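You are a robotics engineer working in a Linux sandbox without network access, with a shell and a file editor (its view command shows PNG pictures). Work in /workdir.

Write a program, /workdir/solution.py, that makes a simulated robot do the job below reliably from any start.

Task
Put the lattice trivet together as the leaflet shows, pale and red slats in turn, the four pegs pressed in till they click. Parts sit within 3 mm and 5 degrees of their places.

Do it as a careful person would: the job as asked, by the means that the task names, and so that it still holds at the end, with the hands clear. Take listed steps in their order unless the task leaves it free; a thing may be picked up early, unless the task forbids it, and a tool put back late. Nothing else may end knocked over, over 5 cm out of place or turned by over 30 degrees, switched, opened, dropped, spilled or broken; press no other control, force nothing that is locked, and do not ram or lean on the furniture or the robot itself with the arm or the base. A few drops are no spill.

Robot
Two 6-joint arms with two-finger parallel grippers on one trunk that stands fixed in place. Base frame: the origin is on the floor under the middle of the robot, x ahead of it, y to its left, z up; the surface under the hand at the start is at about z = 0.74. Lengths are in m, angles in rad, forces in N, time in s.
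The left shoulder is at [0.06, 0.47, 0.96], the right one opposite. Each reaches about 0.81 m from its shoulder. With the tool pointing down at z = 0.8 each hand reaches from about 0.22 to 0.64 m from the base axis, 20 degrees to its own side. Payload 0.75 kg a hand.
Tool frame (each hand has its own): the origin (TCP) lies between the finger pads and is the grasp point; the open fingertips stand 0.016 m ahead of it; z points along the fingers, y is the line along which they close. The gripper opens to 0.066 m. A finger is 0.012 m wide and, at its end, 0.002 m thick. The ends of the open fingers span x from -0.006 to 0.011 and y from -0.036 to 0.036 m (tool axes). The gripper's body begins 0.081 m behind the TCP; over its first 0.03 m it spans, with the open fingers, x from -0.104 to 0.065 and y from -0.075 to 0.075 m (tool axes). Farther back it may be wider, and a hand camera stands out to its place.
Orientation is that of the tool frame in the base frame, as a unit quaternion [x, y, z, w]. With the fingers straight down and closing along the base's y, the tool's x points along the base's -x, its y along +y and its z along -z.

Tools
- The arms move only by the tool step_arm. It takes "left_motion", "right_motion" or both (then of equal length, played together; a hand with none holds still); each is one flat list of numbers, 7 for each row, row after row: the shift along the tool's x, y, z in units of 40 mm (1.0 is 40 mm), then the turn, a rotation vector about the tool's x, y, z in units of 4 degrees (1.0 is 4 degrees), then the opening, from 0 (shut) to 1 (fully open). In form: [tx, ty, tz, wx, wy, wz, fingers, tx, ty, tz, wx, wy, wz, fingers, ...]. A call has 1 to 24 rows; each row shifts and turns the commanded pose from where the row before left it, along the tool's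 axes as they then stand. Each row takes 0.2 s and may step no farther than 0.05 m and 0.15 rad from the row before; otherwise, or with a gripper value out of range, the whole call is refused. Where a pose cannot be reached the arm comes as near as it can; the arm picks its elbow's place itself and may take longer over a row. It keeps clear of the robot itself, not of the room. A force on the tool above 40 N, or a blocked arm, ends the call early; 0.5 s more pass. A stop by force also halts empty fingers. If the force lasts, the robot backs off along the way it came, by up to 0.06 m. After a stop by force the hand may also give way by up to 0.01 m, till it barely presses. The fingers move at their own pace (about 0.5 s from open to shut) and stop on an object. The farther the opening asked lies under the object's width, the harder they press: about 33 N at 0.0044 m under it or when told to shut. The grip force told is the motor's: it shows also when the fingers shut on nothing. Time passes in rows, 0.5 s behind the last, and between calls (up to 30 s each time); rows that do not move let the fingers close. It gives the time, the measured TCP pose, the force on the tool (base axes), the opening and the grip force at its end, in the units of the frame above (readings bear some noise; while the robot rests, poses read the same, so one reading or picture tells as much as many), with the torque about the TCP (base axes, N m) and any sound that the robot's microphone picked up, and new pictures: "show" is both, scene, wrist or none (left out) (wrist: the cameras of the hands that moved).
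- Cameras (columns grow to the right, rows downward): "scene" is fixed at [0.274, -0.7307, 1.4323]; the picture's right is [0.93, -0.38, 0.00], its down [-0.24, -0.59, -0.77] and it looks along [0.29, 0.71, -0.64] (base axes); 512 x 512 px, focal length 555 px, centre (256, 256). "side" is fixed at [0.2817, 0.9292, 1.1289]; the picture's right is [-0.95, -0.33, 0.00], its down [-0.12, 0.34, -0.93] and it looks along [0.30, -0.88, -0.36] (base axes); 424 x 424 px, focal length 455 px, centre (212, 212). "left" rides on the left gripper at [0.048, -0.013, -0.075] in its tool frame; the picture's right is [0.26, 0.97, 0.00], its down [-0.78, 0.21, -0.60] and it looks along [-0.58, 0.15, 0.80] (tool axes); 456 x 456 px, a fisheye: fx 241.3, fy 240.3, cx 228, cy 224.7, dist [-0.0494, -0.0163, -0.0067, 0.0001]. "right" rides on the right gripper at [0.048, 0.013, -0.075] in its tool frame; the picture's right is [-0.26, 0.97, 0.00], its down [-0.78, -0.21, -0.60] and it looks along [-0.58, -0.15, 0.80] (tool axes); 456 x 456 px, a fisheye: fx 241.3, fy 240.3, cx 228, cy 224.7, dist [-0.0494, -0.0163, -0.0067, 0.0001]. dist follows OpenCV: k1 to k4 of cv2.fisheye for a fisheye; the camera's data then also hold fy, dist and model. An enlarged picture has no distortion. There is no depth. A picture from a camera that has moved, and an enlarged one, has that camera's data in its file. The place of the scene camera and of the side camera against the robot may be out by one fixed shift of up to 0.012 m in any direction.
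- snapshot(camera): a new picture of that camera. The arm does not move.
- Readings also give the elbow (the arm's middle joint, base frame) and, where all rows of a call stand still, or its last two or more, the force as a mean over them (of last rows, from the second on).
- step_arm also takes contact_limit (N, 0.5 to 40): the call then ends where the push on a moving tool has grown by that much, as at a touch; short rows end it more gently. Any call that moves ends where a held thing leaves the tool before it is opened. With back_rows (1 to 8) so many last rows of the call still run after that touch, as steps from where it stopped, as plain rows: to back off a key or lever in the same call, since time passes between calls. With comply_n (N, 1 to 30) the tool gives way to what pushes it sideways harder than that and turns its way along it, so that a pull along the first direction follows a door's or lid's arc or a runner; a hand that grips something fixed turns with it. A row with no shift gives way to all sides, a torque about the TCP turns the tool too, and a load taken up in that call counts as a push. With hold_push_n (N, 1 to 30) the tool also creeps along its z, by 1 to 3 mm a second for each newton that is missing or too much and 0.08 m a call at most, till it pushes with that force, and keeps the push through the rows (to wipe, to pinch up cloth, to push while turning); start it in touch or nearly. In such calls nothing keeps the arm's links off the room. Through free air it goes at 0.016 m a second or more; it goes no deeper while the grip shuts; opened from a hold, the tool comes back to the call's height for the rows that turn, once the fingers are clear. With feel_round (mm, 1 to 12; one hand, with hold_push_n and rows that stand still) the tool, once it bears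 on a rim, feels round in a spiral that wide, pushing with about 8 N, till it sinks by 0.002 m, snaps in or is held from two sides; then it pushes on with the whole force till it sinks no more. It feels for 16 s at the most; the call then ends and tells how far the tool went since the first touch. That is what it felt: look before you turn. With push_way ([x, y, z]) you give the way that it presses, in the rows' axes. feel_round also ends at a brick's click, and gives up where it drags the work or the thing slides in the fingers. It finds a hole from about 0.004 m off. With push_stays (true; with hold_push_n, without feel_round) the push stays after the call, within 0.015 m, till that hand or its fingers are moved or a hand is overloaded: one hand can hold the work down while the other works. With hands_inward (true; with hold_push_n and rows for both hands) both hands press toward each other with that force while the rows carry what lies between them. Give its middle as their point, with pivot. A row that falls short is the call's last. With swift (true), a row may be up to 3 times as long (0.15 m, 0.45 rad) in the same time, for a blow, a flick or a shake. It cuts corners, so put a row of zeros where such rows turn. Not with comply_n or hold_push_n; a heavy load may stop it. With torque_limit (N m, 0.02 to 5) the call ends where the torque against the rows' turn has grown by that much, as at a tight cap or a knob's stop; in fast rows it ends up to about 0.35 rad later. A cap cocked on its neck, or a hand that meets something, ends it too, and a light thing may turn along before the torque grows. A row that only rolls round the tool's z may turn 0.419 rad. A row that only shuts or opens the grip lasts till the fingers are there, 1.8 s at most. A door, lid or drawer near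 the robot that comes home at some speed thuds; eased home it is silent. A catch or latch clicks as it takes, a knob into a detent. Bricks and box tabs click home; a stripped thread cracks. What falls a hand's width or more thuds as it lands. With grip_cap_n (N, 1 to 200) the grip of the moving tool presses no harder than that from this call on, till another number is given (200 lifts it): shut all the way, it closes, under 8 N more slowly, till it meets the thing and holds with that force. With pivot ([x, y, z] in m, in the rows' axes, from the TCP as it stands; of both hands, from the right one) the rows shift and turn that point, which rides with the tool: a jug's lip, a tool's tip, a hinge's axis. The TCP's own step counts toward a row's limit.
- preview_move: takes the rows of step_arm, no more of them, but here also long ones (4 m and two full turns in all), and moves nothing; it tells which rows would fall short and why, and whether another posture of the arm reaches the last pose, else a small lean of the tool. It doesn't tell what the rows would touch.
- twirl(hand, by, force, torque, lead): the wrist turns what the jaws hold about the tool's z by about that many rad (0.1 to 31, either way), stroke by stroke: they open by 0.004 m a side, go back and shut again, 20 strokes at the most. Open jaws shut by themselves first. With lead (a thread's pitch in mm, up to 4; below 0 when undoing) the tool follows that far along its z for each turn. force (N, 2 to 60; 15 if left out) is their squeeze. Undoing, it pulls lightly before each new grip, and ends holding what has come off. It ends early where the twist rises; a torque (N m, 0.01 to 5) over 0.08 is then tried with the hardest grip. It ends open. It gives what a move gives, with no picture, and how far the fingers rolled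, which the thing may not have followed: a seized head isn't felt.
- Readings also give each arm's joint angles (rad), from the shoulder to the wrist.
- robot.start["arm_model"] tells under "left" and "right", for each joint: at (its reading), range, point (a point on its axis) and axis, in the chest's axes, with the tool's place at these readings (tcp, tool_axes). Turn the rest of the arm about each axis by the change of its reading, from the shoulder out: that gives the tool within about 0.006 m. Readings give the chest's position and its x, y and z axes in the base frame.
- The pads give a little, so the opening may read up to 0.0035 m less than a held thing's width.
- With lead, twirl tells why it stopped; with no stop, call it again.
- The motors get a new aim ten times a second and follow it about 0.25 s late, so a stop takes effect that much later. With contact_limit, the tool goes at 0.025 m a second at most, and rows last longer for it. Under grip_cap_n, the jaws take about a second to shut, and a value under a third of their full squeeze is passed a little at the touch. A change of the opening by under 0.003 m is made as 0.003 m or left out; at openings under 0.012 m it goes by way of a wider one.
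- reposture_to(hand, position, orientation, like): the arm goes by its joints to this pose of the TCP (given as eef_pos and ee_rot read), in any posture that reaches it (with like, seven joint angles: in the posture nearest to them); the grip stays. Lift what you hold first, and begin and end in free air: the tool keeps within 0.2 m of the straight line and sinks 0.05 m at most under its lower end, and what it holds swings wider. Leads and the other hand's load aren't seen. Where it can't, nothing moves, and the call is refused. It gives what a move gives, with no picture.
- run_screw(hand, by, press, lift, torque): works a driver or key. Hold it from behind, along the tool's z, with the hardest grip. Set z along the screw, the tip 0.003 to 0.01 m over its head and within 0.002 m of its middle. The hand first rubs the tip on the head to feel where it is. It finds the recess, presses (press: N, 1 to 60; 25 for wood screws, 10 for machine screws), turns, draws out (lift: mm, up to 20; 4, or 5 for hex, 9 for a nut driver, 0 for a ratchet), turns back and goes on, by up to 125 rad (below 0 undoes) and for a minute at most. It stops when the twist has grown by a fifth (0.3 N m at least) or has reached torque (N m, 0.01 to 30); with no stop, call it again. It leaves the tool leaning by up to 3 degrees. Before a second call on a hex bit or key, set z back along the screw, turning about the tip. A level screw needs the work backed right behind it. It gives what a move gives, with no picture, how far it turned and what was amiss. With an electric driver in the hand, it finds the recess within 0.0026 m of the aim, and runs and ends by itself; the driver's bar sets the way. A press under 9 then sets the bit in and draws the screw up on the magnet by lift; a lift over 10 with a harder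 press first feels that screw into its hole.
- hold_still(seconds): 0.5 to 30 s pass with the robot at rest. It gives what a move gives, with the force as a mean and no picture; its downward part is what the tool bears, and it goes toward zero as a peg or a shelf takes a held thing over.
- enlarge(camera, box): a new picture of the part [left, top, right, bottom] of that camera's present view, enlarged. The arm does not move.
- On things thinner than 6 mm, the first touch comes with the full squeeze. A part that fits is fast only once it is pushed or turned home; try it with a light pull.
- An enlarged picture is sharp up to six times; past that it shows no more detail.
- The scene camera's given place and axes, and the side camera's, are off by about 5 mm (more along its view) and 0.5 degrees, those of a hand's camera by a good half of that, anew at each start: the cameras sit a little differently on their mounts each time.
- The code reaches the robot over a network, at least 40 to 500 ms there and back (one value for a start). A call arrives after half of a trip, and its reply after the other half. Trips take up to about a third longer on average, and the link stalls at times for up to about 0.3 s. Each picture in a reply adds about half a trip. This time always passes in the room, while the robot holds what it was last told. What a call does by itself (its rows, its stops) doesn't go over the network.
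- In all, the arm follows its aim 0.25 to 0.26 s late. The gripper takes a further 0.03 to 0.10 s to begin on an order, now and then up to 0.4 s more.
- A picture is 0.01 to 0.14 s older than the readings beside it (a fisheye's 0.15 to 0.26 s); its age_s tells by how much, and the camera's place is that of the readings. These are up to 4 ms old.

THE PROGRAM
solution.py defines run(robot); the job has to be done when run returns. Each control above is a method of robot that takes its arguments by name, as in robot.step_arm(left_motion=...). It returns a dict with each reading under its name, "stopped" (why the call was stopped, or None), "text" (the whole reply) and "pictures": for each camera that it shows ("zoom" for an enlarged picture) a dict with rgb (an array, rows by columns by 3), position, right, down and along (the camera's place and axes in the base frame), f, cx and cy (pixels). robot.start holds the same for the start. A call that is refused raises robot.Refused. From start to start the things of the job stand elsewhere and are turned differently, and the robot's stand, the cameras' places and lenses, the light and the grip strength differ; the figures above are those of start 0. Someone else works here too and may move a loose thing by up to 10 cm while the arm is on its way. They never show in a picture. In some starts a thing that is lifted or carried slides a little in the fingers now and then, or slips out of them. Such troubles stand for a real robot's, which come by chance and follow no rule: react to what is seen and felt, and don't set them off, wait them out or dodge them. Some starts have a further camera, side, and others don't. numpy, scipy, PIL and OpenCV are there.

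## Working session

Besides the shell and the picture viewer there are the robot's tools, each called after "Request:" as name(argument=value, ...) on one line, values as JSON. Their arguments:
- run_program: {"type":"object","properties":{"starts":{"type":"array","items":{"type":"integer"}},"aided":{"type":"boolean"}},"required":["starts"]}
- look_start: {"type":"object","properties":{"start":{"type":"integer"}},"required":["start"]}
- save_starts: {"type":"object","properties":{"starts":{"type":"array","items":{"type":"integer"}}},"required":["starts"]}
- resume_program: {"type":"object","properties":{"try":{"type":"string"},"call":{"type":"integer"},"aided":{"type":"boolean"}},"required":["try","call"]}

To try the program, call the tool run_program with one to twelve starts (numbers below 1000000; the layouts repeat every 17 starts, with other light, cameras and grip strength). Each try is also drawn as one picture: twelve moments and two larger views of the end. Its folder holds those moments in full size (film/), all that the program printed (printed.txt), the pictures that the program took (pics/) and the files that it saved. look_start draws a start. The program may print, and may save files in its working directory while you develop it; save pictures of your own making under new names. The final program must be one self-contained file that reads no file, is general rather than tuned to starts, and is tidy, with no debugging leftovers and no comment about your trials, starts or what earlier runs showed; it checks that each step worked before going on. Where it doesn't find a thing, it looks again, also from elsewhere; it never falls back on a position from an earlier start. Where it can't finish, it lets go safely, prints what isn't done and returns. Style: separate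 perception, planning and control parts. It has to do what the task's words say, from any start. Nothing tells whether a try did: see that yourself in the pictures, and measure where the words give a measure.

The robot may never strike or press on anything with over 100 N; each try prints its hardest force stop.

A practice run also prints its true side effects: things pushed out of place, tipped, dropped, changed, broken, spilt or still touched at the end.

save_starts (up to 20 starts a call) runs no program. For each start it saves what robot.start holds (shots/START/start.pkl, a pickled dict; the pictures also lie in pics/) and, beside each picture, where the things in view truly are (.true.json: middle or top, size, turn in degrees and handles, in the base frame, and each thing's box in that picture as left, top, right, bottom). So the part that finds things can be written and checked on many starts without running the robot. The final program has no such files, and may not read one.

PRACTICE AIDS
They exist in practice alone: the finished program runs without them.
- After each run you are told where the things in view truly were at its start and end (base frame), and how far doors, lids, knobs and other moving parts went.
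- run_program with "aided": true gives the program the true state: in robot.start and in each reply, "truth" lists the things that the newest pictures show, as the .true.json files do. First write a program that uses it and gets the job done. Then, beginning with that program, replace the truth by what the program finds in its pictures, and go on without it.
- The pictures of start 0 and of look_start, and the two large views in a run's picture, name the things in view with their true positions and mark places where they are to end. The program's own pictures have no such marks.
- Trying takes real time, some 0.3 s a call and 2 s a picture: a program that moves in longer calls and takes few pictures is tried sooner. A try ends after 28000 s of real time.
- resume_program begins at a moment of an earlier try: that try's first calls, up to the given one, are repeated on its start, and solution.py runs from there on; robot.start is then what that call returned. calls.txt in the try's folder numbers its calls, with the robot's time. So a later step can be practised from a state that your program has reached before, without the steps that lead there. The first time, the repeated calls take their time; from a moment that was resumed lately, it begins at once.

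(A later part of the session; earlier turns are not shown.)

```bash
cd /workdir; cat src/p6_skills.py
```

```text
# =============================================================================
# Control: moving about and looking
# =============================================================================

class Observer:
    """Moves both arms about freely, and keeps the scene up to date with their cameras."""

    def __init__(self, robot):
        self.link, self.scene = Link(robot), Scene()
        self.arms = [Arm(self.link, side) for side in ("left", "right")]
        self.random = np.random.default_rng(0)
        self.sightings, self.stay = [], 0

    def other(self, arm):
        return self.arms[arm is self.arms[0]]

    def nearest_first(self, spot):
        return sorted(self.arms, key=lambda arm: (bool(arm.load), norm(arm.kinematics.shoulder - spot)))

    def travel(self, arm, joints):
        things = self.scene.things() + self.other(arm).bulk
        arm.reset_trim()
        if not arm.follow(plan_route(arm, joints, things), pace=0.03 if arm.load else 0.045):
            raise Trouble(f"the {arm.side} arm was stopped on its way: {self.link.reply['stopped']}")

    def rest(self, arm):
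        if np.abs(arm.joints - rest_posture(arm)).max() > 0.1:
            self.travel(arm, rest_posture(arm))

    def hover(self, arm, tool):
        """Takes the tool to a pose in free air, with the other arm out of the way."""
        self.rest(self.other(arm))
        self.travel(arm, arm.kinematics.joints(tool))
        arm.reposture(arm.command)

    def view(self, arm, points, distance, side=Z):
        """A picture of the points in a list, which is empty where the arm can't take one."""
        joints = plan_view(arm, points, self.scene.things(), distance, side)
        if joints is None:
            return []
        self.hover(arm, arm.kinematics.tool(joints))
        return [arm.picture(calibrated=arm.table_colour is not None)]

    def two_views(self, points, distance, slant=0.55):
        """Pictures of the points from either side of the nearest free arm."""
        arm = self.nearest_first(points.mean(0))[0]
        home = np.angle(as_complex(arm.kinematics.shoulder - points.mean(0)))
        bearings = home + np.array([-1, 1]) * self.random.uniform(0.7, 1.3)
        return [picture for bearing in bearings for picture in self.view(arm, points, distance, view_side(bearing, slant))]

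    def watch(self, helper, lookouts, points):
        """Enlarged pictures of points from each of an arm's postures, beginning with the nearest."""
        pictures = []
        for joints in sorted(lookouts, key=lambda joints: norm(joints - helper.joints)):
            if np.abs(joints - helper.joints).max() > 0.05:
                self.travel(helper, joints)
            pictures.append(helper.close_up(points))
        return pictures

    def locate_frame(self):
        """Looks for the frame where it was, and then all over the table."""
        scene = self.scene
        spots = [[x, y, TABLE] for y in (0, 0.2, -0.2, 0.4, -0.4) for x in (0.5, 0.36)]
        for spot in np.array(([scene.frame.position] * 2 if scene.frame else []) + spots):
            side = view_side(self.random.uniform(0, 2 * np.pi), 0.2)
            for picture in self.view(self.nearest_first(spot)[0], square(spot, 0.17), 0.3, side):
                frame = find_frame(picture, yaw_of(scene.frame.pose) if scene.frame else 0, scene.fitted)
                note('locate', frame and (frame.position * 1000, yaw_of(frame.pose) / DEG, frame.match), picture=picture, things=[frame] if frame else [])
                if frame:
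                    scene.frame = Thing(FRAME, frame.pose)
                    return
        raise Trouble("the frame is not in sight")

    def calibrate(self, views):
        """Looks at the empty frame from many sides, till both arms' kinematics agree about it."""
        scene = self.scene
        for _ in range(4):
            pictures = {arm: [] for arm in self.arms}
            for arm, distance in itertools.product(self.arms, np.resize([0.25, 0.17, 0.2, 0.28], views)):
                side = view_side(2.4 * len(self.sightings) + self.random.uniform(-0.3, 0.3), 0.5)
                for picture in self.view(arm, apply(scene.frame.pose, FRAME.edges[::12, :3]), distance, side):
                    pictures[arm].append(picture)
                    frame = find_frame(picture, yaw_of(scene.frame.pose), ())
                    if frame:
                        scene.frame.pose = frame.pose
                        self.sightings.append(Sighting(picture, frame, self.stay))
            for arm in self.arms:
                if arm.table_colour is None and len(pictures[arm]) > 2:
                    arm.mount = locate_camera(arm, pictures[arm])
            if self.sightings:
                scene.frame.pose, trust = calibrate(self.arms, self.sightings)
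                self.stay = self.sightings[-1].stay
                note('calibrated', (trust * 10).astype(int), [s.stay for s in self.sightings], scene.frame.position * 1000, yaw_of(scene.frame.pose) / DEG)
                if min(trust @ [seen.arm is arm for seen in self.sightings] for arm in self.arms) > 3.3:
                    for arm in self.arms:
                        if arm.table_colour is None:
                            arm.table_colour = table_colour(pictures[arm], scene.frame)
                    return
            self.locate_frame()
        raise Trouble("the hand cameras do not agree about the frame")

    def overview(self, spread):
        """Pictures of the whole table; spread varies where they are taken from."""
        pictures = []
        for arm in self.arms:
            for x, y in ((0.30, 0.14), (0.46, 0.14), (0.66, 0.16), (0.70, 0.40), (0.56, 0.32), (0.42, 0.42)):
                spot = np.array([x, -arm.kinematics.sign * y, TABLE]) + spread * self.random.uniform(-0.04, 0.04, 3) * [1, 1, 0]
                side = view_side(self.random.uniform(0, 2 * np.pi), 0.3 * spread)
                pictures += self.view(arm, square(spot, 0.12), 0.28 - 0.04 * spread, side)
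        return pictures

    def survey(self, shapes=KINDS):
        """Looks over the table for the missing parts of these shapes; for all parts where the boards are new or moved."""
        scene = self.scene
        pictures = self.overview(0 if scene.table is None else 1)
        note('survey', pictures=pictures)
        if scene.table is None:
            scene.table, scene.fixtures = find_fixtures(pictures)
        else:
            stock = find_stock(pictures)
            if any(has_moved(pictures, board, stock[:2]) for board in scene.fixtures[:2]):
                note('boards moved', [thing.position * 1000 for thing in scene.fixtures[:3] + stock])
                scene.fixtures[:3], scene.loose, shapes = stock, [], KINDS
        found, hunches = find_parts(pictures, scene, shapes)
        scene.loose += found
        note('found', [(f.shape.name[:3], *(f.position * 1000).astype(int).tolist(), int(np.arccos(f.pose[2, 2]) / DEG), round(float(merit(f)), 2)) for f in scene.loose])
        for shape in shapes:
            for hunch in [hunch for hunch in hunches if hunch.shape is shape][:scene.missing(shape) + 1]:
                if scene.missing(shape) and credit(hunch, scene) > 0.15 and distinct([hunch], scene.parts()):
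                    self.search(hunch.position, 0.045, shape)

    def search(self, spot, radius, shape):
        """Looks at a place from two sides, and finds the loose parts of a shape there anew; gives the pictures."""
        scene, spot = self.scene, np.r_[spot[:2], TABLE + 0.02]
        reach = radius + shape.size[0] / 2
        pictures = self.two_views(square(spot, 0.7 * reach), min(0.11 + 0.8 * reach, 0.28))
        scene.loose = [part for part in scene.loose
                       if part.shape is not shape or norm((part.position - spot)[:2]) > 0.6 * radius]
        found = find_parts(pictures, scene, [shape], norm(map_points(spot[2]) - spot) < reach + 0.015)[0]
        for picture in pictures:
            note('search', spot * 1000, radius, [(f.shape.name, (f.position * 1000).round(), int(np.arccos(f.pose[2, 2]) / DEG), round(float(f.score), 2), round(float(f.match), 2)) for f in found], picture=picture, things=found)
        for part in found:
            part.inspected = radius < 0.07
        scene.loose += found
        return pictures

    def check_load(self, arm):
        """Measures how the part sits in the fingers; gives the picture."""
        picture = arm.picture()
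        seen = fit_held(picture, arm.held)
        note('load', seen.match, seen.seen, twist_of(inverse(arm.tool) @ seen.pose @ inverse(arm.load.pose)) * 1000, arm.gap, picture=picture, things=[seen])
        if seen.shape is PEG:
            close_up = arm.close_up(seen.points)
            seen = fit_held_closely(close_up, [arm.held, seen])
            note('closely', seen.match, seen.seen, twist_of(inverse(arm.tool) @ seen.pose @ inverse(arm.load.pose)) * 1000, picture=close_up, things=[seen])
        if seen.match > 0.4:
            arm.load.pose = inverse(arm.tool) @ seen.pose
        return picture

    def hover_at_frame(self, arm, tool):
        """Hovers at a pose in the frame's frame, and measures from there the load and the frame's place."""
        scene = self.scene
        for first in (True, False):
            before = scene.frame.pose
            self.hover(arm, before @ tool)
            picture = self.check_load(arm) if arm.load else arm.picture()
            seen = track_trivet(picture, before, scene.fitted, [arm.held] if arm.load else [])
            note('frame', seen.match, seen.seen, twist_of(inverse(before) @ seen.pose) * 1000, picture=picture, things=[seen])
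            if seen.match > FAIR_MATCH:
                scene.frame.pose = seen.pose
                break
            if first:
                self.locate_frame()
                if norm(twist_of(inverse(before) @ scene.frame.pose) * [0, 0, 0.15, 1, 1, 0]) > 0.02:
                    raise Trouble("the frame has been moved")
        if arm.load and arm.load.shape is PEG:
            bar = min(GROUPS[3], key=lambda bar: norm(scene.placed(bar).position - arm.held.position))
            seen = track_end_bar(picture, scene.placed(bar), scene.peg_in(bar), [arm.held])
            note('endbar', bar, seen.match, seen.seen, twist_of(inverse(scene.frame.pose @ STEPS[bar][1]) @ seen.pose) * 1000)
            if seen.match > SURE_MATCH and seen.seen > 0.42:
                scene.fitted[bar].pose = inverse(scene.frame.pose) @ seen.pose

    def look_at_seat(self, step):
        """The part that lies in a step's place, in the frame's frame; None if none does in repeated looks."""
        scene, (shape, place) = self.scene, STEPS[step]
        where, others = scene.frame.pose @ place, [other for other in scene.fitted if other != step]
        around = scene.things(fitted=False) + [Thing(STEPS[other][0], scene.frame.pose @ STEPS[other][1]) for other in others]
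        pictures = []
        for slant in (0.9, 0.7) if shape is PEG else (0.55, 0.7):
            for picture in self.two_views(apply(where, shape.points), 0.1 + 0.45 * shape.size[0], slant):
                trivet = track_trivet(picture, scene.frame.pose, others, [Thing(shape, where)])
                note('align', trivet.match, trivet.seen, twist_of(inverse(scene.frame.pose) @ trivet.pose) * 1000)
                if trivet.match > FAIR_MATCH:
                    picture.align(trivet, scene.frame.pose)
                pictures.append(picture)
            seen = fit_seated(pictures, shape, where, around)
            for picture in pictures[-2:]:
                note('seat', step, seen.match, seen.seen, twist_of(inverse(where) @ seen.pose) * 1000, picture=picture, things=[seen])
            if seen.match > 0.35 and norm(seen.points - apply(where, shape.points)).max() < 0.0045:
                return Thing(shape, inverse(scene.frame.pose) @ seen.pose)
        return None


# =============================================================================
# Control: the hands' skills
# =============================================================================

HOVER = 0.045
TOUCH = 14


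class Worker(Observer):
    """What the hands can do with the parts; each skill checks its outcome and updates the scene."""

    def close_on(self, arm, tool, span, things):
        """Goes in along the fingers, as far open as there is room for, and grips."""
        plays = np.array([PICK_PLAY, 0.004, 0.005, 0.007, 0.009])
        room = [hand_clearance(tool, span + 2 * play, things, enough=0.002, floor=-np.inf) for play in plays]
        arm.opening = min((span + 2 * plays[room > room[0] - 0.0003].max()) / FULL_OPENING, 1)
        arm.line(tool @ shift(-0.030 * Z))
        arm.ease(tool @ shift(-0.018 * Z))
        arm.line(tool, SLOW, contact_limit=TOUCH)
        note('close_on', twist_of(inverse(tool) @ arm.tool) * 1000, self.link.reply['stopped'])
        if norm(arm.tool[:3, 3] - tool[:3, 3]) < 0.005:
            arm.grip(0)
            note('gap', arm.gap)
            if EMPTY_GAP < arm.gap < span + 0.005:
                return
        self.let_go(arm, span)
        raise Trouble("the fingers missed their hold")

    def let_go(self, arm, width):
        """Opens a little, draws back along the fingers, and opens fully."""
        arm.load = None
        arm.grip(width + 2 * RELEASE_PLAY + 0.002)
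        arm.line(arm.tool @ shift(-0.025 * Z))
        arm.opening = 1.0
        arm.line(shift(0.015 * Z) @ arm.tool @ shift(-0.025 * Z), still=2)

    def pick(self, pick):
        arm, part = pick.arm, pick.part
        self.hover(arm, shift(0.015 * Z) @ pick.tool @ shift(-HOVER * Z))
        things = self.scene.things(without=part)
        picture = arm.picture()
        seen = fit_resting(picture, part, things)
        note('pick', part.shape.name, seen.score, seen.match, seen.seen, twist_of(inverse(part.pose) @ seen.pose) * 1000, picture=picture, things=[seen])
        if merit(seen) < 0.25:
            raise Trouble(f"the {part.shape.name} is not where it was")
        if isinstance(part.shape, NotchedBar):
            turned = fit_resting(picture, Thing(part.shape, seen.pose @ spin(X, np.pi)), things)
            note('turned', merit(seen), merit(turned))
            if merit(turned) > merit(seen) + 0.03:
                raise Trouble(f"the {part.shape.name} lies the other way up")
        part.pose = seen.pose
        self.close_on(arm, pick.tool, pick.span, things + [part])
        self.scene.loose.remove(part)
        arm.load = pick.load
        arm.line(shift(0.05 * Z) @ arm.tool)
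        self.check_load(arm)

    def set_down(self, arm):
        """Lays the load on a free spot; gives it as it should lie there."""
        tool = plan_set_down(arm, self.scene)
        self.hover(arm, shift(0.04 * Z) @ tool)
        arm.line(shift(0.012 * Z) @ tool)
        arm.line(tool, SLOW, contact_limit=8)
        self.scene.loose.append(arm.held)
        self.let_go(arm, arm.gap)
        return self.scene.loose[-1]

    def hand_over(self, giver, steps):
        """Passes the load to the other hand, and gives that hand's arm."""
        taker, shape = self.other(giver), giver.load.shape
        onward = fitting_costs(self.arms, self.scene, steps)
        cost, give, take, width = plan_handover(giver, taker, giver.load, giver.gap, self.scene, onward)
        note('handover', cost, width)
        if give is None:
            raise Trouble(f"no way to hand the {shape.name} over")
        self.hover(giver, give)
        self.check_load(giver)
        self.travel(taker, taker.kinematics.joints(giver.held.pose @ take @ shift(-0.06 * Z)))
        taker.reposture(taker.command)
        picture, hand = taker.picture(), Thing(hand_for(giver.gap), giver.tool)
        seen = fit_edges([picture], giver.held, 12, (0.02,) * 3 + (0.003,) * 3, [hand])
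        note('offer', seen.score, seen.match, seen.seen, twist_of(inverse(giver.held.pose) @ seen.pose) * 1000, picture=picture, things=[seen])
        self.close_on(taker, (seen if seen.match > 0.4 else giver.held).pose @ take, width, [hand])
        taker.load = Thing(shape, inverse(take))
        self.let_go(giver, giver.gap)
        self.rest(giver)
        self.check_load(taker)
        return taker

    def lies_low(self, arm, place, tolerance):
        """Whether no end of the held bar stands proud of its place."""
        self.check_load(arm)
        misfit = (arm.held.points - apply(place, arm.load.shape.points))[:, 2]
        note('down', misfit.min() * 1000, misfit.max() * 1000)
        return misfit.max() < tolerance

    def enter_bar(self, arm, step, place):
        """Works the held runner or slat down into a place, shaking it where it hangs; tells whether it got there."""
        entry = Entry(arm, place, release_place(self.scene, step))
        arm.ease(entry.above(7))
        arm.ease(entry.above(0))
        height = lowest = entry.height(arm.tool)
        stalls = 0
        while height > 3.5 and stalls < (4 if height > 5.5 else 2):
            tools = entry.shake(height, 1 + 1.5 * stalls) if stalls else entry.descent(height)
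            arm.follow(arm.kinematics.joints(tools), SLOW, push=5 * bool(stalls))
            height = entry.height(arm.tool)
            note('stage', stalls, height, twist_of(inverse(entry.basis) @ arm.tool @ inverse(entry.grasp)) * 1000, arm.force)
            stalls, lowest = (0, height) if height < lowest - 2.5 else (stalls + 1, lowest)
        return height < 5.5 and self.lies_low(arm, place, 0.011)

    def lay_end_bar(self, arm, step, place):
        """Lays the held end bar on the frame; tells whether it got there."""
        tool = place @ inverse(arm.load.pose)
        arm.line(shift(0.024 * Z) @ tool)
        for height in (0.011, 0.004):
            arm.ease(shift(height * Z) @ tool)
        arm.line(tool, SLOW)
        note('stage', 0, (arm.tool - tool)[2, 3] * 1000, (arm.tool - tool)[:3, 3] * 1000, arm.force)
        return self.lies_low(arm, place, 0.007)

    def aim_peg(self, arm, lookouts, hole):
        """Brings the held peg plumb over a hole by sight; gives the peg's pose against the hole, or None."""
        peg, grasp = None, arm.load.pose
        arm.ease(plan_upright(arm.tool, arm.held.pose, hole + 0.014 * Z))
        for _ in range(4):
            arm.settle(plan_upright(arm.tool, arm.tool @ grasp, hole + 0.006 * Z))
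            points = np.vstack([arm.held.points, square(hole, 0.012)])
            close_ups = [arm.close_up(points)] + self.watch(self.other(arm), lookouts, points)
            peg = find_peg_over_hole(close_ups, arm.held, hole, arm.bulk[0])
            if peg is None:
                break
            grasp = inverse(arm.tool) @ peg
            note('aim', (tip_of(peg) - hole) * 1000, peg[:2, 2] / DEG, (tip_of(peg) - tip_of(arm.held.pose)) * 1000)
            if norm((tip_of(peg) - hole)[:2]) < 0.002 and norm(peg[:2, 2]) < 3 * DEG:
                break
        return peg

    def feel_for_hole(self, arm, rest, offsets):
        """Sets the peg, which stands in the end bar, down at spots around a tool pose; tells whether it sank in."""
        heights = []
        while len(heights) <= len(offsets):
            tool = shift(offsets[len(heights) if len(heights) < len(offsets) else np.argmin(heights)]) @ rest
            arm.ease(shift(0.011 * Z) @ tool)
            arm.line(shift(0.0065 * Z) @ tool, SLOW)
            arm.bear_down(tool, 6)
            heights.append(arm.tool[2, 3] - rest[2, 3])
            note('probe', (arm.tool - rest)[:3, 3] * 1000, (tool - rest)[:3, 3] * 1000, arm.force)
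            if heights[-1] < 0.0003:
                break
            if heights[-1] < max(0.0038, max(heights) - 0.0025):
                return True
            arm.line(shift((0.011 - heights[-1]) * Z) @ arm.tool, 2 * SLOW)
        arm.ease(shift(0.011 * Z) @ rest)
        return False

    def enter_peg(self, arm, step, place):
        """Lowers the held peg through the end bar into the frame's hole; tells whether it got there."""
        hole = self.scene.hole_for(step)
        self.scene.fitted[BAR_OF[step]].inspected = False
        lookouts = plan_lookouts(self.other(arm), arm, hole + 0.004 * Z, self.scene.things())
        for _ in range(3):
            peg = self.aim_peg(arm, lookouts, hole)
            if peg is None:
                break
            upright = plan_upright(arm.tool, peg, np.zeros(3))
            arm.settle(shift(hole + 0.003 * Z) @ upright)
            arm.line(shift(hole - 0.006 * Z) @ upright, SLOW)
            note('bar', ((arm.tool - upright)[:3, 3] - hole) * 1000, arm.force)
            if arm.tool[2, 3] - upright[2, 3] < hole[2] - 0.003:
                return self.feel_for_hole(arm, shift(tip_of(place)) @ upright, plan_probes(self.scene, step))
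            arm.line(shift(0.02 * Z) @ arm.tool, 2 * SLOW)
            self.check_load(arm)
        return False

    def fit(self, arm, steps):
        """Sets the load into the place of one of these steps, and gives that step."""
        scene, shape = self.scene, arm.load.shape
        enter = {PEG: self.enter_peg, END_BAR: self.lay_end_bar}.get(shape, self.enter_bar)
        for _ in range(4):
            cost, step, place = plan_fitting(arm, scene, steps)
            note('fit', shape.name, step, cost, arm.side, np.arccos(-(place @ inverse(arm.load.pose))[2, 2].clip(-1, 1)) / DEG)
            if not np.isfinite(cost):
                break
            place = inverse(scene.frame.pose) @ place
            aside = -0.04 * np.sign(place[0, 3]) * X * (shape is END_BAR)
            self.hover_at_frame(arm, shift(HOVER * Z + aside) @ place @ inverse(arm.load.pose))
            if enter(arm, step, scene.frame.pose @ place):
                self.release(arm)
                scene.fitted[step] = Thing(*STEPS[step])
                return step
            arm.line(shift(0.03 * Z) @ arm.tool, 2 * SLOW)
            self.check_load(arm)
        raise Trouble(f"the {shape.name} does not go into its place")

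    def release(self, arm):
        """Lets go of a fitted part; a runner, which went in tilted, is helped to drop."""
        width = arm.gap
        if arm.load.shape is RUNNER:
            arm.load = None
            arm.grip(0.016)
            arm.follow(arm.kinematics.joints(arm.tool @ shift(np.outer([4, -4, 0], Y) * MM)), SLOW)
        self.let_go(arm, width)

    def press(self, step):
        """Pushes a peg down with the shut fingertips; tells whether it clicked, and how proud they stayed."""
        arm, press = plan_press(self.arms, self.scene, step)
        self.hover_at_frame(arm, shift(0.055 * Z) @ press)
        tool, arm.opening = self.scene.frame.pose @ press, 0.0
        note('press', arm.side, np.arccos(-tool[2, 2].clip(-1, 1)) / DEG)
        arm.line(shift(0.028 * Z) @ tool, still=3)
        arm.ease(shift(0.017 * Z) @ tool)
        arm.line(tool, SLOW, contact_limit=6)
        note('touch', (arm.tool - tool)[:3, 3] * 1000, arm.force)
        clicked = self.link.heard("snap")
        for force in range(6, 42, 3):
            seated = clicked
            done = arm.bear_down(tool, force)
            note('push', force, twist_of(inverse(tool) @ arm.tool)[:3] * 1000, (arm.tool - tool)[:3, 3] * 1000, arm.force)
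            clicked, proud = clicked or self.link.heard("snap"), arm.tool[2, 3] - tool[2, 3]
            if seated or not done or arm.force[2] > 33 or proud < -0.005:
                break
        self.lift_off(arm, tool)
        return clicked, proud

    def slide(self, arm, tools):
        """Presses on a loose part with the shut fingertips at the first of these poses, and takes it through the others."""
        self.hover(arm, shift(0.045 * Z) @ tools[0])
        arm.opening = 0.0
        arm.line(shift(0.02 * Z) @ tools[0], still=3)
        arm.ease(shift(0.005 * Z) @ tools[0])
        for _ in range(2):
            arm.bear_down(tools[0], 6)
            note('slide', (arm.tool - tools[0])[:3, 3] * 1000, arm.force)
        arm.follow(arm.kinematics.joints(shift((arm.tool - tools[0])[2, 3] * Z) @ tools[1:]), SLOW, push=6)
        note('slid', (arm.tool - tools[-1])[:3, 3] * 1000, arm.force)
        self.lift_off(arm, tools[-1])

    def lift_off(self, arm, tool):
        """Raises the shut fingertips from a pose, and opens them."""
        arm.reset_trim()
        arm.line(shift(0.03 * Z) @ tool)
        arm.opening = 1.0
        arm.line(shift(0.055 * Z) @ tool, still=2)

    def drag(self, arm, tools):
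        """Grips the frame's wall at the first of these poses and pulls it through the others."""
        scene, before = self.scene, self.scene.frame.pose
        self.hover_at_frame(arm, inverse(before) @ shift(0.015 * Z) @ tools[0] @ shift(-HOVER * Z))
        tools = scene.frame.pose @ inverse(before) @ tools
        self.close_on(arm, tools[0], 0.010, scene.things(without=scene.frame))
        grasp = inverse(scene.frame.pose) @ arm.tool
        arm.follow(arm.kinematics.joints(tools[1:]), pace=0.012)
        note('drag', twist_of(inverse(tools[-1]) @ arm.tool) * 1000, arm.force, self.link.reply['stopped'])
        scene.frame.pose = arm.tool @ inverse(grasp)
        self.stay += 1
        self.let_go(arm, 0.016)
        self.locate_frame()
```

```bash
cd /workdir; cat dev/harness.py; cat dev/lib.py; cat dev/nv.py dev/nz.py; cat build.py
```

```text
import pickle,sys,time,os,traceback,io
np.set_printoptions(precision=1,suppress=True,linewidth=250)
TEXTS=open('texts.txt','a'); NOTES=open('notes.txt','a'); COUNT=[0]; SHOTS=[0]; CLOCK=[0]
def draw(p,things,scale=1,around=()):
    im=cv2.resize(p.rgb,None,fx=scale,fy=scale,interpolation=cv2.INTER_CUBIC).copy()
    for t in things:
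        e=EdgeSamples(p,t.shape,t.pose,around)
        for (u,v),pol in zip(e.pixels*scale,e.polarity): im[max(0,int(v-.5)):int(v+1.5),max(0,int(u-.5)):int(u+1.5)]=(0,160,255) if pol else (0,255,0)
    return im
def pack(p): return dict(side=p.arm.side,joints=p.joints,data=dict(p.data,rgb=cv2.imencode('.png',p.rgb)[1]),kin=p.arm.kinematics.__dict__,mount=p.arm.mount,gap=p.arm.gap,colour=p.arm.table_colour)
def note(*a,picture=None,things=(),pictures=()):
    tag=''
    for p in ([picture] if picture is not None else pictures):
        SHOTS[0]+=1; tag=f'[n{SHOTS[0]:03d}]'
        pickle.dump(dict(pack(p),things=[(t.shape.name,t.pose) for t in things],fitted=sorted(JOB[0].scene.fitted)),open(f'n{SHOTS[0]:03d}.pkl','wb'))
    print(f'#{COUNT[0]}',tag,*[f'{x:.3f}' if isinstance(x,float) else x for x in a],file=NOTES,flush=True)
_call=Link.call
def _counted(self,control,**kw):
    try: r=_call(self,control,**kw)
    finally: COUNT[0]+=1
    CLOCK[0]=r['clock']
    extra=[l for l in r['text'].split('\n') if not l.startswith(('left','right','chest','clock','taken')) and 'stops so far' not in l and 'times; it has an f' not in l and l.strip()]
    if extra: note('   reply',[l.replace('; the commanded pose now lies on the row\'s line, as far along as the tool got','').replace('the force on the tool changed by as much as was asked','touch') for l in extra])
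    if not COUNT[0]%50: print(list(r),r['text'],file=TEXTS,flush=True)
    return r
Link.call=_counted
SHAPES={s.name:s for s in (FRAME,RUNNER,PALE_SLAT,RED_SLAT,END_BAR,PEG,BOARD,HOLDER,LEAFLET)}
JOB=[None]
class Saver(pickle.Pickler):
    def persistent_id(s,o):
        if isinstance(o,Shape) and SHAPES.get(o.name) is o: return ('shape',o.name)
        if isinstance(o,Link): return ('link',)
        if isinstance(o,type) and globals().get(o.__name__) is o and o.__module__ in(__name__,'<run_path>'): return ('class',o.__name__)
    def reducer_override(s,o):
        if type(o).__name__ in('Job','Worker','Scene','Arm','Thing','Kinematics','Lens','Sighting','Shape'): return object.__new__,(type(o),),o.__dict__
        return NotImplemented
LIMIT={'troubles':12,'clock':3800,'same':5}; TROUBLES=[0]; LAST=[]
class Abort(Exception): pass
_print=print
def print(*a,**k):
    if not k and str(a[0]).startswith('Trying again'):
        TROUBLES[0]+=1
        LAST.append(a[0])
        if TROUBLES[0]>LIMIT['troubles'] or (len(LAST)>=LIMIT['same'] and len(set(LAST[-LIMIT['same']:]))==1) or CLOCK[0]>LIMIT['clock']: _print(*a); raise Abort('troubles')
    _print(*a,**k)
_run0=run
def run(robot):
    try: _run0(robot)
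    except Abort as e: _print('ABORT',e)
    _print(f'clock {CLOCK[0]:.0f} calls {COUNT[0]} cpu {time.process_time():.0f}')
def checkpoint(job,name):
    if CLOCK[0]>LIMIT['clock']: raise Abort('clock')
    with open(f'cp_{COUNT[0]}.pkl','wb') as f: Saver(f).dump((job,COUNT[0],SHOTS[0],{k:v for k,v in job.worker.link.reply.items() if k!='pictures'}))
    note('== checkpoint',name,f'clock {CLOCK[0]:.0f} cpu {time.process_time():.0f}')
def restore(robot,path):
    link=Link(robot)
    class Loader(pickle.Unpickler):
        def persistent_load(s,k): return SHAPES[k[1]] if k[0]=='shape' else link if k[0]=='link' else globals()[k[1]]
    job,COUNT[0],SHOTS[0],reply=Loader(open(path,'rb')).load(); link.reply={**reply,**link.reply}; JOB[0]=job; return job
_init=Job.__init__
def _remember(self,robot): _init(self,robot); JOB[0]=self
Job.__init__=_remember
def resume_from(path):
    def init(self,robot):
        _init(self,robot) if 'left' in robot.start.get('pictures',{}) and 'right' in robot.start['pictures'] else None
        self.__dict__.update(restore(robot,'/workdir/runs/'+path).__dict__); JOB[0]=self
        for a in self.arms: a.reset_trim(); a.aim=a.joints
    Job.__init__=init; Job.get_ready=lambda self:None
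import sys,pickle,glob,time; sys.path.insert(0,'/workdir')
import build
def note(*a,**k):
    if VERBOSE[0]: print(*a)
VERBOSE=[True]
open('/tmp/SRC.py','w').write(build.source()); exec(compile(build.source(),'/tmp/SRC.py','exec'))
from PIL import Image
np.set_printoptions(precision=2,suppress=True,linewidth=200)
def mont(ims,nc,out='pics/m.png',scale=1):
    ims=[np.dstack([i]*3) if i.ndim==2 else i for i in ims]
    h=max(i.shape[0] for i in ims); w=max(i.shape[1] for i in ims)
    W=np.zeros((h*((len(ims)+nc-1)//nc),w*nc,3),np.uint8)
    for k,i in enumerate(ims): W[k//nc*h:k//nc*h+i.shape[0],k%nc*w:k%nc*w+i.shape[1]]=np.clip(i,0,255)
    if scale!=1: W=cv2.resize(W,None,fx=scale,fy=scale,interpolation=cv2.INTER_AREA if scale<1 else cv2.INTER_CUBIC)
    Image.fromarray(W).save('/workdir/'+out)
S10=[0,2,3,4,6,7,9,13,15,16]
def d10(s): return pickle.load(open(f'/workdir/runs/010_start{s}/log.pkl','rb'))
class FakeRobot: pass
def fake_arms(s):
    R=FakeRobot(); R.start=pickle.load(open(f'/workdir/shots/{s}/start.pkl','rb'))
    return {k:Arm(Link(R),k) for k in('left','right')}
def pic_of(arms,d,cal=True):
    a=arms[d['side']]; a.link.reply=d['r']; return Picture(a,d['pic'],cal)
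def draw(p,things,scale=1,around=(),im=None):
    im=cv2.resize(p.rgb if im is None else im,None,fx=scale,fy=scale,interpolation=cv2.INTER_CUBIC).copy()
    for t in things:
        e=EdgeSamples(p,t.shape,t.pose,around)
        for (u,v),pol in zip(e.pixels*scale,e.polarity): im[max(0,int(v-.5)):int(v+1.5),max(0,int(u-.5)):int(u+1.5)]=(0,0,255) if pol else (0,200,0)
    return im
def align(where,ref):
    return where@spin(Z,np.pi) if where[:3,0]@ref[:3,0]<0 else where
def cal10(s,D=None,verbose=False,only=None):
    D=D or d10(s); arms=fake_arms(s); F=pickle.load(open('/workdir/dev/frames10.pkl','rb'))[s]; S=[]; ref=None
    for k,a in arms.items(): a.mount=locate_camera(a,[pic_of(arms,d,False) for d in D['log'] if d['side']==k][:9])
    for k,side,q,T,info,sc,seen in F:
        if only and not only(k,side): continue
        p=pic_of(arms,D['log'][k],False); w=p.pose@T
        if norm(w[:2,3]-[.5,0])>.2: continue
        if ref is None: ref=w
        if w[:3,0]@ref[:3,0]<0:
            w=w@spin(Z,np.pi); A=np.diag([-1,-1,1,-1,-1,1.]); info=A@info@A
        f=Thing(FRAME,w); f.information=info
        S.append(Sighting(p,f,int(s==3 and np.linalg.norm(w[:2,3]-[.517,-.034])<.045)))
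    t=time.time(); places,mis=calibrate(list(arms.values()),S)
    if verbose:
        tf=[t for t in D['truth'] if 'frame' in t['name']][0]
        print(s,round(time.time()-t,2),'frame err',(places[0][:2,3]-tf['centre'][:2])*1000,round(wrap(yaw_of(places[0])-tf['yaw']*DEG,np.pi)/DEG,1),'mis',np.round(mis).astype(int))
        for a in arms.values(): print('   ',np.r_[a.kinematics.offsets,twist_of(inverse(a.nominal.base)@a.kinematics.base),twist_of(inverse(a.nominal.hand)@a.kinematics.hand)].__mul__(1000).round(1))
        E=np.array([twist_of(inverse(places[x.stay])@x.pose) for x,m in zip(S,mis) if m<6]); print('    rms',E.std(0)*1000)
    return D,arms,places,S
SH={'long dark runner':RUNNER,'pale slat':PALE_SLAT,'red slat':RED_SLAT,'end bar':END_BAR,'brass peg':PEG}
def true_things(truth,only_flat=True):
    out=[]
    for t in truth:
        if t['name'] in SH and (not only_flat or (t['tilt']==0 and t['name']!='brass peg')):
            x=Thing(SH[t['name']],flat_pose(*t['centre'],t['yaw']*DEG+(np.pi/2 if t['name']=='end bar' else 0))); x.tilt=t['tilt']; out.append(x)
    return out
def load_cal(s):
    arms=fake_arms(s); c,places=pickle.load(open('/workdir/dev/cal10.pkl','rb'))[s]
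    for k,a in arms.items(): a.kinematics.__dict__; a.kinematics=Kinematics(k); a.kinematics.__dict__.update(c[k][0]); a.mount=c[k][1]
    return d10(s),arms,places
exec(open('/workdir/dev/truth.py').read())
import json
def shot_truth(s):
    th={}
    for f in glob.glob(f'/workdir/shots/{s}/pics/*.true.json'):
        for t in json.load(open(f))['things']: th[(t['name'],tuple(t['centre']))]=t
    return list(th.values())
def top_view(sc,extra=(),scale=1):
    im=np.dstack([sc.table*60]*3).astype(np.uint8).copy()
    col={'dark':(150,90,60),'pale':(255,255,200),'red':(255,0,0),'brass':(255,220,0),'grey':(100,200,255),'wood':(120,120,120),'cloth':(200,0,200)}
    for t in sc.things()+list(extra):
        c=(t.points[:,1::-1]-MAP_CORNER[::-1])/MAP_CELL
        cv2.polylines(im,[cv2.convexHull(np.round(c).astype(np.int32))],True,col[t.shape.material])
    return im[::-1,::-1][30:370,70:630].copy()
SHAPES={s.name:s for s in (FRAME,RUNNER,PALE_SLAT,RED_SLAT,END_BAR,PEG,BOARD,HOLDER,LEAFLET)}
class FakeArm:
    def __init__(s,d):
        s.side,s.joints,s.mount,s.gap=d['side'],d['joints'],d['mount'],d['gap']; s.kinematics=Kinematics(s.side); s.kinematics.__dict__.update(d['kin']); s.tool=s.kinematics.tool(s.joints); s.lens=Lens(d['data'])
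def unpack(d):
    if d['data']['rgb'].ndim<3: d['data']['rgb']=cv2.imdecode(d['data']['rgb'],1)
    a=FakeArm(d); a.table_colour=d.get('colour'); return Picture(a,d['data'])
def checkpoint(*a): pass
def load_cp(path):
    R=FakeRobot(); R.start={}; link=Link(R)
    class Loader(pickle.Unpickler):
        def persistent_load(s,k): return SHAPES[k[1]] if k[0]=='shape' else link if k[0]=='link' else globals()[k[1]]
    job,_,_,link.reply=Loader(open('/workdir/runs/'+path,'rb')).load(); return job
def noted(run,n):
    d=pickle.load(open(glob.glob(f'/workdir/runs/{run}/n{n:03d}.pkl')[0],'rb'))
    return unpack(d),[Thing(SHAPES.get(k) or assembly(tuple(d.get('fitted',()))),w) for k,w in d['things']]
def moves(run):
    out=[]
    with open(glob.glob(f'/workdir/runs/{run}/moves.pkl')[0],'rb') as f:
        try:
            while True: out.append(pickle.load(f))
        except EOFError: return out
from lib import *
ims=[]; size=300
for a in sys.argv[1:]:
    if a.startswith('='): size=int(a[1:]); continue
    if '_' in a: run=a; continue
    raw=a.endswith('r'); n=int(a.rstrip('r')); p,T=noted(run,n)
    im=cv2.resize(draw(p,[] if raw else T,1),(size,size),interpolation=cv2.INTER_AREA); cv2.putText(im,run.split('start')[1]+':'+str(n),(5,20),0,.6,(255,255,255),2); ims.append(im)
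mont(ims,min(1250//size,len(ims)))
from lib import *
ims=[]; half=int([a[1:] for a in sys.argv if a.startswith('=')][0]) if any(a.startswith('=') for a in sys.argv) else 50
for a in sys.argv[1:]:
    if a.startswith('='): continue
    if '_' in a: run=a; continue
    raw=a.endswith('r'); n=int(a.rstrip('r')); p,T=noted(run,n)
    k=330//(2*half)+1; im=draw(p,[] if raw else T,k)
    c=p.pixels(T[0].position[None])[0] if T else np.array([228,228]); u,v=(np.clip(c,half,456-half)*k).astype(int); h=half*k
    im=cv2.resize(im[v-h:v+h,u-h:u+h],(300,300),interpolation=cv2.INTER_AREA); cv2.putText(im,run.split('start')[1]+':'+str(n),(5,20),0,.6,(255,255,255),2); ims.append(im)
mont(ims,min(4,len(ims)))
import sys,glob
parts=sorted(glob.glob('/workdir/src/p*.py'))
def source(): return ''.join(open(f).read() for f in parts)
if __name__=='__main__':
    s=source()
    for f in sys.argv[1:]: s+='\n\n'+open(f).read()
    open('/workdir/solution.py','w').write(s.rstrip('\n')+'\n')
```

```bash
cd /workdir/runs/041_start7; grep -v "   ease" notes.txt | cut -c1-210 | awk '/cp_305|#30[0-9]/{f=1} f' | head -110
```

```text
#305  align 0.762 0.474 [-3.6  3.4  1.1  0.6  0.3  0.3]
#305  align 0.713 0.637 [-5.5  4.7  5.   0.7  0.5  0.4]
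#305 [n049] seat 3 0.744 0.769 [22.8  2.8 -2.1  0.7  0.  -0. ]
#305 [n050] seat 3 0.744 0.769 [22.8  2.8 -2.1  0.7  0.  -0. ]
#305  == checkpoint [5] clock 709 cpu 70
#305  PICK pale slat right [ 682.  -438.3  762.5] 0.260 0.012 0.012 18.198 [21.7 -0.  23.8]
#308 [n051] pick pale slat 0.960 0.930 0.745 [-19.3  -0.9   4.2   0.3  -1.1  -1.1]
#308  turned 0.893 0.615
#311  close_on [ 0.7 -1.7  0.9  1.5 -0.3  1. ] None
#312  gap 0.011
#314 [n052] load 0.767 0.622 [ 44.2 -61.6  11.6   0.9  -0.3  -1.8] 0.011
#314  fit pale slat 5 0.042 right 21.972
#318 [n053] load 0.493 0.639 [-28.   -0.3  -0.1   0.   -0.1   5.4] 0.011
#318 [n054] frame 0.766 0.552 [-5.4  2.9  2.   0.9  0.  -0.4]
#321  stage 0 13.262 [-6.6 -5.4 -2.2  1.5 -1.  13.3] [-3.6 -2.   1.5]
#322  stage 0 9.695 [-3.7 -7.5 -0.6  2.7  0.1  9.7] [-5.9 -2.1  1.6]
#324  stage 0 6.369 [-5.1 -6.1 -1.8  1.5  0.4  6.4] [-4.5 -1.2  3.1]
#325  stage 0 3.566 [-3.1 -7.8  4.1  1.8  0.4  3.6] [-5.7 -2.7  5.2]
#327  stage 0 3.461 [-4.7 -6.9  3.9  2.1  0.3  3.5] [-7.8 -3.8  6.1]
#328 [n055] load 0.702 0.622 [12.1  5.6  2.5 -1.3  0.  -0.4] 0.011
#328  down 2.628 4.532
#331  == checkpoint [6, 7] clock 779 cpu 72
#337  align 0.690 0.500 [-2.  -0.7 -1.4  0.1  0.1  0.9]
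#337  align 0.728 0.526 [-1.1 -0.5 -1.3 -0.1 -0.1  0.7]
#337 [n056] seat 5 0.808 0.786 [17.8 -3.8  5.9 -1.7 -0.1  6.7]
#337 [n057] seat 5 0.808 0.786 [17.8 -3.8  5.9 -1.7 -0.1  6.7]
#344  align 0.607 0.340 [ 0.4  1.6 -4.8  0.3  0.2  0.4]
#344  align 0.762 0.645 [-0.8  1.  -3.5 -0.3 -0.1  0.6]
#344 [n058] seat 5 0.816 0.786 [19.8 -1.4  6.9 -1.7 -0.   6.7]
#344 [n059] seat 5 0.816 0.786 [19.8 -1.4  6.9 -1.7 -0.   6.7]
#344  TROUBLE the pale slat does not lie in its place 
#351 [n060] search [ 436.1 -141.5  760. ] 0.050 [('pale slat', array([ 435., -144.,  768.]), 0, 0.55, 0.81)]
#351 [n061] search [ 436.1 -141.5  760. ] 0.050 [('pale slat', array([ 435., -144.,  768.]), 0, 0.55, 0.81)]
#351  boards []
#351  drags 0.922 0 False
#351  == checkpoint [5] clock 815 cpu 84
#351  PICK pale slat right [ 435.3 -143.7  767.7] 0.125 0.012 0.012 0.975 [25. -0. 16.]
#354 [n062] pick pale slat 0.842 0.926 0.856 [-25.2  -1.6   0.6   0.2  -0.2  -1. ]
#354  turned 0.780 0.496
#357  close_on [-0.7  4.5 -4.1  0.7  0.4 -1. ] None
#358  gap 0.011
#360 [n063] load 0.827 0.499 [-20.5 -30.6   0.7  -0.4  -0.8   1.2] 0.011
#360  fit pale slat 5 0.000 right 2.085
#363 [n064] load 0.776 0.565 [54.1 25.6  4.8 -7.5 -0.6  4.7] 0.011
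#363 [n065] frame 0.732 0.421 [ 3.   2.4 -1.6 -0.  -0.5  0.6]
#367  stage 0 12.145 [-4.3 -1.2  1.5  0.3 -2.1 12.1] [-5.9 -5.2  0.3]
#369  stage 0 8.641 [-0.4 -6.1 -5.8  2.7 -1.3  8.6] [-7.2 -6.1  5. ]
#371  stage 0 3.534 [-5.2 -3.  -2.7  2.1 -1.7  3.5] [-7.4 -5.8  3.1]
#373  stage 0 3.060 [ -3.  -14.   -1.1   3.3  -1.2   3.1] [-7.8 -5.4  8.5]
#374 [n066] load 0.958 0.485 [ 29.1 106.4  -3.8  -3.    0.4   0.1] 0.011
#374  down -2.001 11.936
#376 [n067] load 0.954 0.504 [ 7.2  1.8  0.8  0.1  0.  -0.2] 0.011
#376  fit pale slat 5 0.216 right 7.392
#379 [n068] load 0.907 0.512 [ 1.6  4.2 -0.  -0.3  0.   0.1] 0.011
#379 [n069] frame 0.759 0.471 [ 0.8  1.  -0.6 -0.1  0.3 -0.1]
#383  stage 0 13.328 [-0.8  1.6 -8.7  0.8  0.1 13.3] [-6.5 -5.7  2.6]
#385  stage 0 10.858 [-3.9 -6.3 -2.8  1.6  0.3 10.9] [-8.6 -5.9  8. ]
#388  stage 1 11.056 [ 1.3  4.9 -6.7 -0.8  0.6 11.1] [ 9.   4.7 -2.5]
#391  stage 2 11.011 [-2.3  7.  -2.3 -1.4 -0.2 11. ] [ 7.8  5.3 -2.8]
#394  stage 3 9.884 [-4.1 10.9 -9.4 -1.2 -0.9  9.9] [10.2  5.9 -3.6]
#396  stage 0 8.890 [ -6.1  -6.7 -11.7   1.8  -0.9   8.9] [-5.4 -4.8  7. ]
#399  stage 1 5.995 [ 0.9 14.9 -9.  -1.8  0.   6. ] [10.   4.  -4.4]
#401  stage 0 4.058 [-8.3 -3.  -9.7  1.3  0.   4.1] [-4.7 -5.2  7. ]
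#404  stage 1 4.835 [-4.5  6.4 -9.3  0.1  0.5  4.8] [10.5  4.8 -2.6]
#405 [n070] load 0.956 0.472 [ 2.5 94.7  0.  -1.5  0.2 -0.5] 0.011
#405  down -0.488 14.433
#407 [n071] load 0.896 0.464 [ -1.6 -10.9   0.3   2.    0.1  -0.9] 0.011
#407  fit pale slat 5 0.151 right 11.990
#410 [n072] load 0.863 0.462 [ 2.3  8.2 -3.7 -0.6  0.1  0.2] 0.011
#410 [n073] frame 0.440 0.452 [-0.4 -2.1 -3.1 -1.1 -0.2 -1. ]
#413  stage 0 14.062 [ -3.2 -11.1  -0.6   1.4  -0.3  14.1] [-3.8 -3.6  4. ]
#415  stage 0 10.483 [ -5.7 -11.7  -2.4   2.9  -1.3  10.5] [-4.  -3.3  4.6]
#417  stage 0 6.515 [ -7.8 -10.8   2.1   2.4  -0.7   6.5] [-3.8 -3.2  4.8]
#419  stage 0 5.722 [ -8.4 -19.4  -2.7   3.5  -1.2   5.7] [-5.  -4.2  8.5]
#421  stage 1 6.139 [-9.1 -2.6 -0.4  1.  -0.9  6.1] [ 6.3  4.9 -1. ]
#424  stage 2 6.065 [-7.3 -8.  -6.6  2.  -0.8  6.1] [ 8.8  5.4 -1.8]
#427  stage 3 5.773 [-6.7 -6.3 -2.1  1.5 -1.1  5.8] [ 7.7  5.4 -1.8]
#429 [n074] load 0.758 0.433 [ 9.2 84.7 -6.3 -1.3 -0.1 -0.7] 0.011
#429  fit pale slat 5 0.240 right 17.167
#432 [n075] load 0.808 0.434 [ 2.5 -1.1 -0.7  0.1  0.  -0.1] 0.011
#432 [n076] frame 0.754 0.441 [-3.2  4.1 10.9 -0.7 -0.6  1.8]
#436  stage 0 12.955 [ -3.3 -13.8  -1.3   2.5  -1.8  13. ] [-3.8 -3.   2.9]
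#438  stage 0 9.805 [ -9.  -15.   -0.2   4.5  -2.1   9.8] [-5.9 -4.   3.4]
#440  stage 0 6.246 [-10.2 -13.7  -2.9   3.5  -2.3   6.2] [-6.1 -3.6  4. ]
#442  stage 0 5.018 [ -8.6 -14.7  -2.8   3.7  -2.2   5. ] [-9.6 -7.   7.7]
#444  stage 1 5.463 [-1.8  2.4 -2.2 -0.3 -1.3  5.5] [6.1 2.7 0.1]
#445 [n077] load 0.918 0.436 [-3.9 83.1 16.6 -1.7  0.2 -0.1] 0.011
#445  down 0.770 13.574
#447 [n078] load 0.741 0.432 [-4.9 12.4 10.6 -0.2  0.4 -0.4] 0.011
#447  TROUBLE the pale slat does not go into its place 
#451     reply ['stopped in row 7 (right hand): touch']
#461 [n079] search [ 422.7 -374.1  760. ] 0.050 []
#461 [n080] search [ 422.7 -374.1  760. ] 0.050 []
#461  boards [np.float64(0.25662921759831825)]
#501 [n092] survey
#501  found [('red', 537, -390, 762, 1, 0.72), ('red', 577, -253, 745, 88, 0.49), ('end', 705, -354, 754, 6, 0.78), ('end', 552, 240, 756, 1, 0.69), ('peg', 739, 301, 748, 78, 0.5), ('peg', 483, 339, 748, 78, 0
#508 [n093] search [ 422.8 -561.7  760. ] 0.045 []
#508 [n094] search [ 422.8 -561.7  760. ] 0.045 []
#516 [n095] search [ 422.7 -374.1  760. ] 0.140 []
#516 [n096] search [ 422.7 -374.1  760. ] 0.140 []
#516  drags 0.894 1 True
#519 [n097] frame 0.153 0.527 [-0.3 -0.5 29.9 11.8 -0.4  0.8]
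#522 [n098] locate None
#525 [n099] locate (array([ 347.1, -325.4,  764.4]), np.float64(-31.745237540495847), np.float64(0.7556513345217617))
#525  TROUBLE the frame has been moved 
#525  drags 0.850 0 False
#525  == checkpoint [5] clock 1285 cpu 140
#564 [n111] survey
#564  TROUBLE the boards with the parts are not in sight 
#603 [n123] survey
```

```bash
cd /workdir; sed -n 444,466p runs/041_start7/calls.txt | cut -c1-200; cd dev; python3 nv.py 041_start7 =400 77r 78r 79r 80r 81r 82r
```

```text
444 1110.6 s step_arm
445 1110.7 s snapshot
446 1114.0 s step_arm
447 1114.1 s snapshot
448 1117.2 s step_arm
449 1118.0 s reposture_to
450 1119.5 s step_arm
451 1121.6 s step_arm
452 1122.8 s step_arm
453 1124.1 s step_arm
454 1125.7 s step_arm
455 1129.2 s step_arm
456 1130.0 s reposture_to
457 1130.1 s snapshot
458 1133.7 s step_arm
459 1136.9 s step_arm
460 1137.7 s reposture_to
461 1137.9 s snapshot
462 1148.5 s step_arm
463 1151.8 s step_arm
464 1152.6 s reposture_to
465 1152.8 s snapshot
466 1155.1 s step_arm
```

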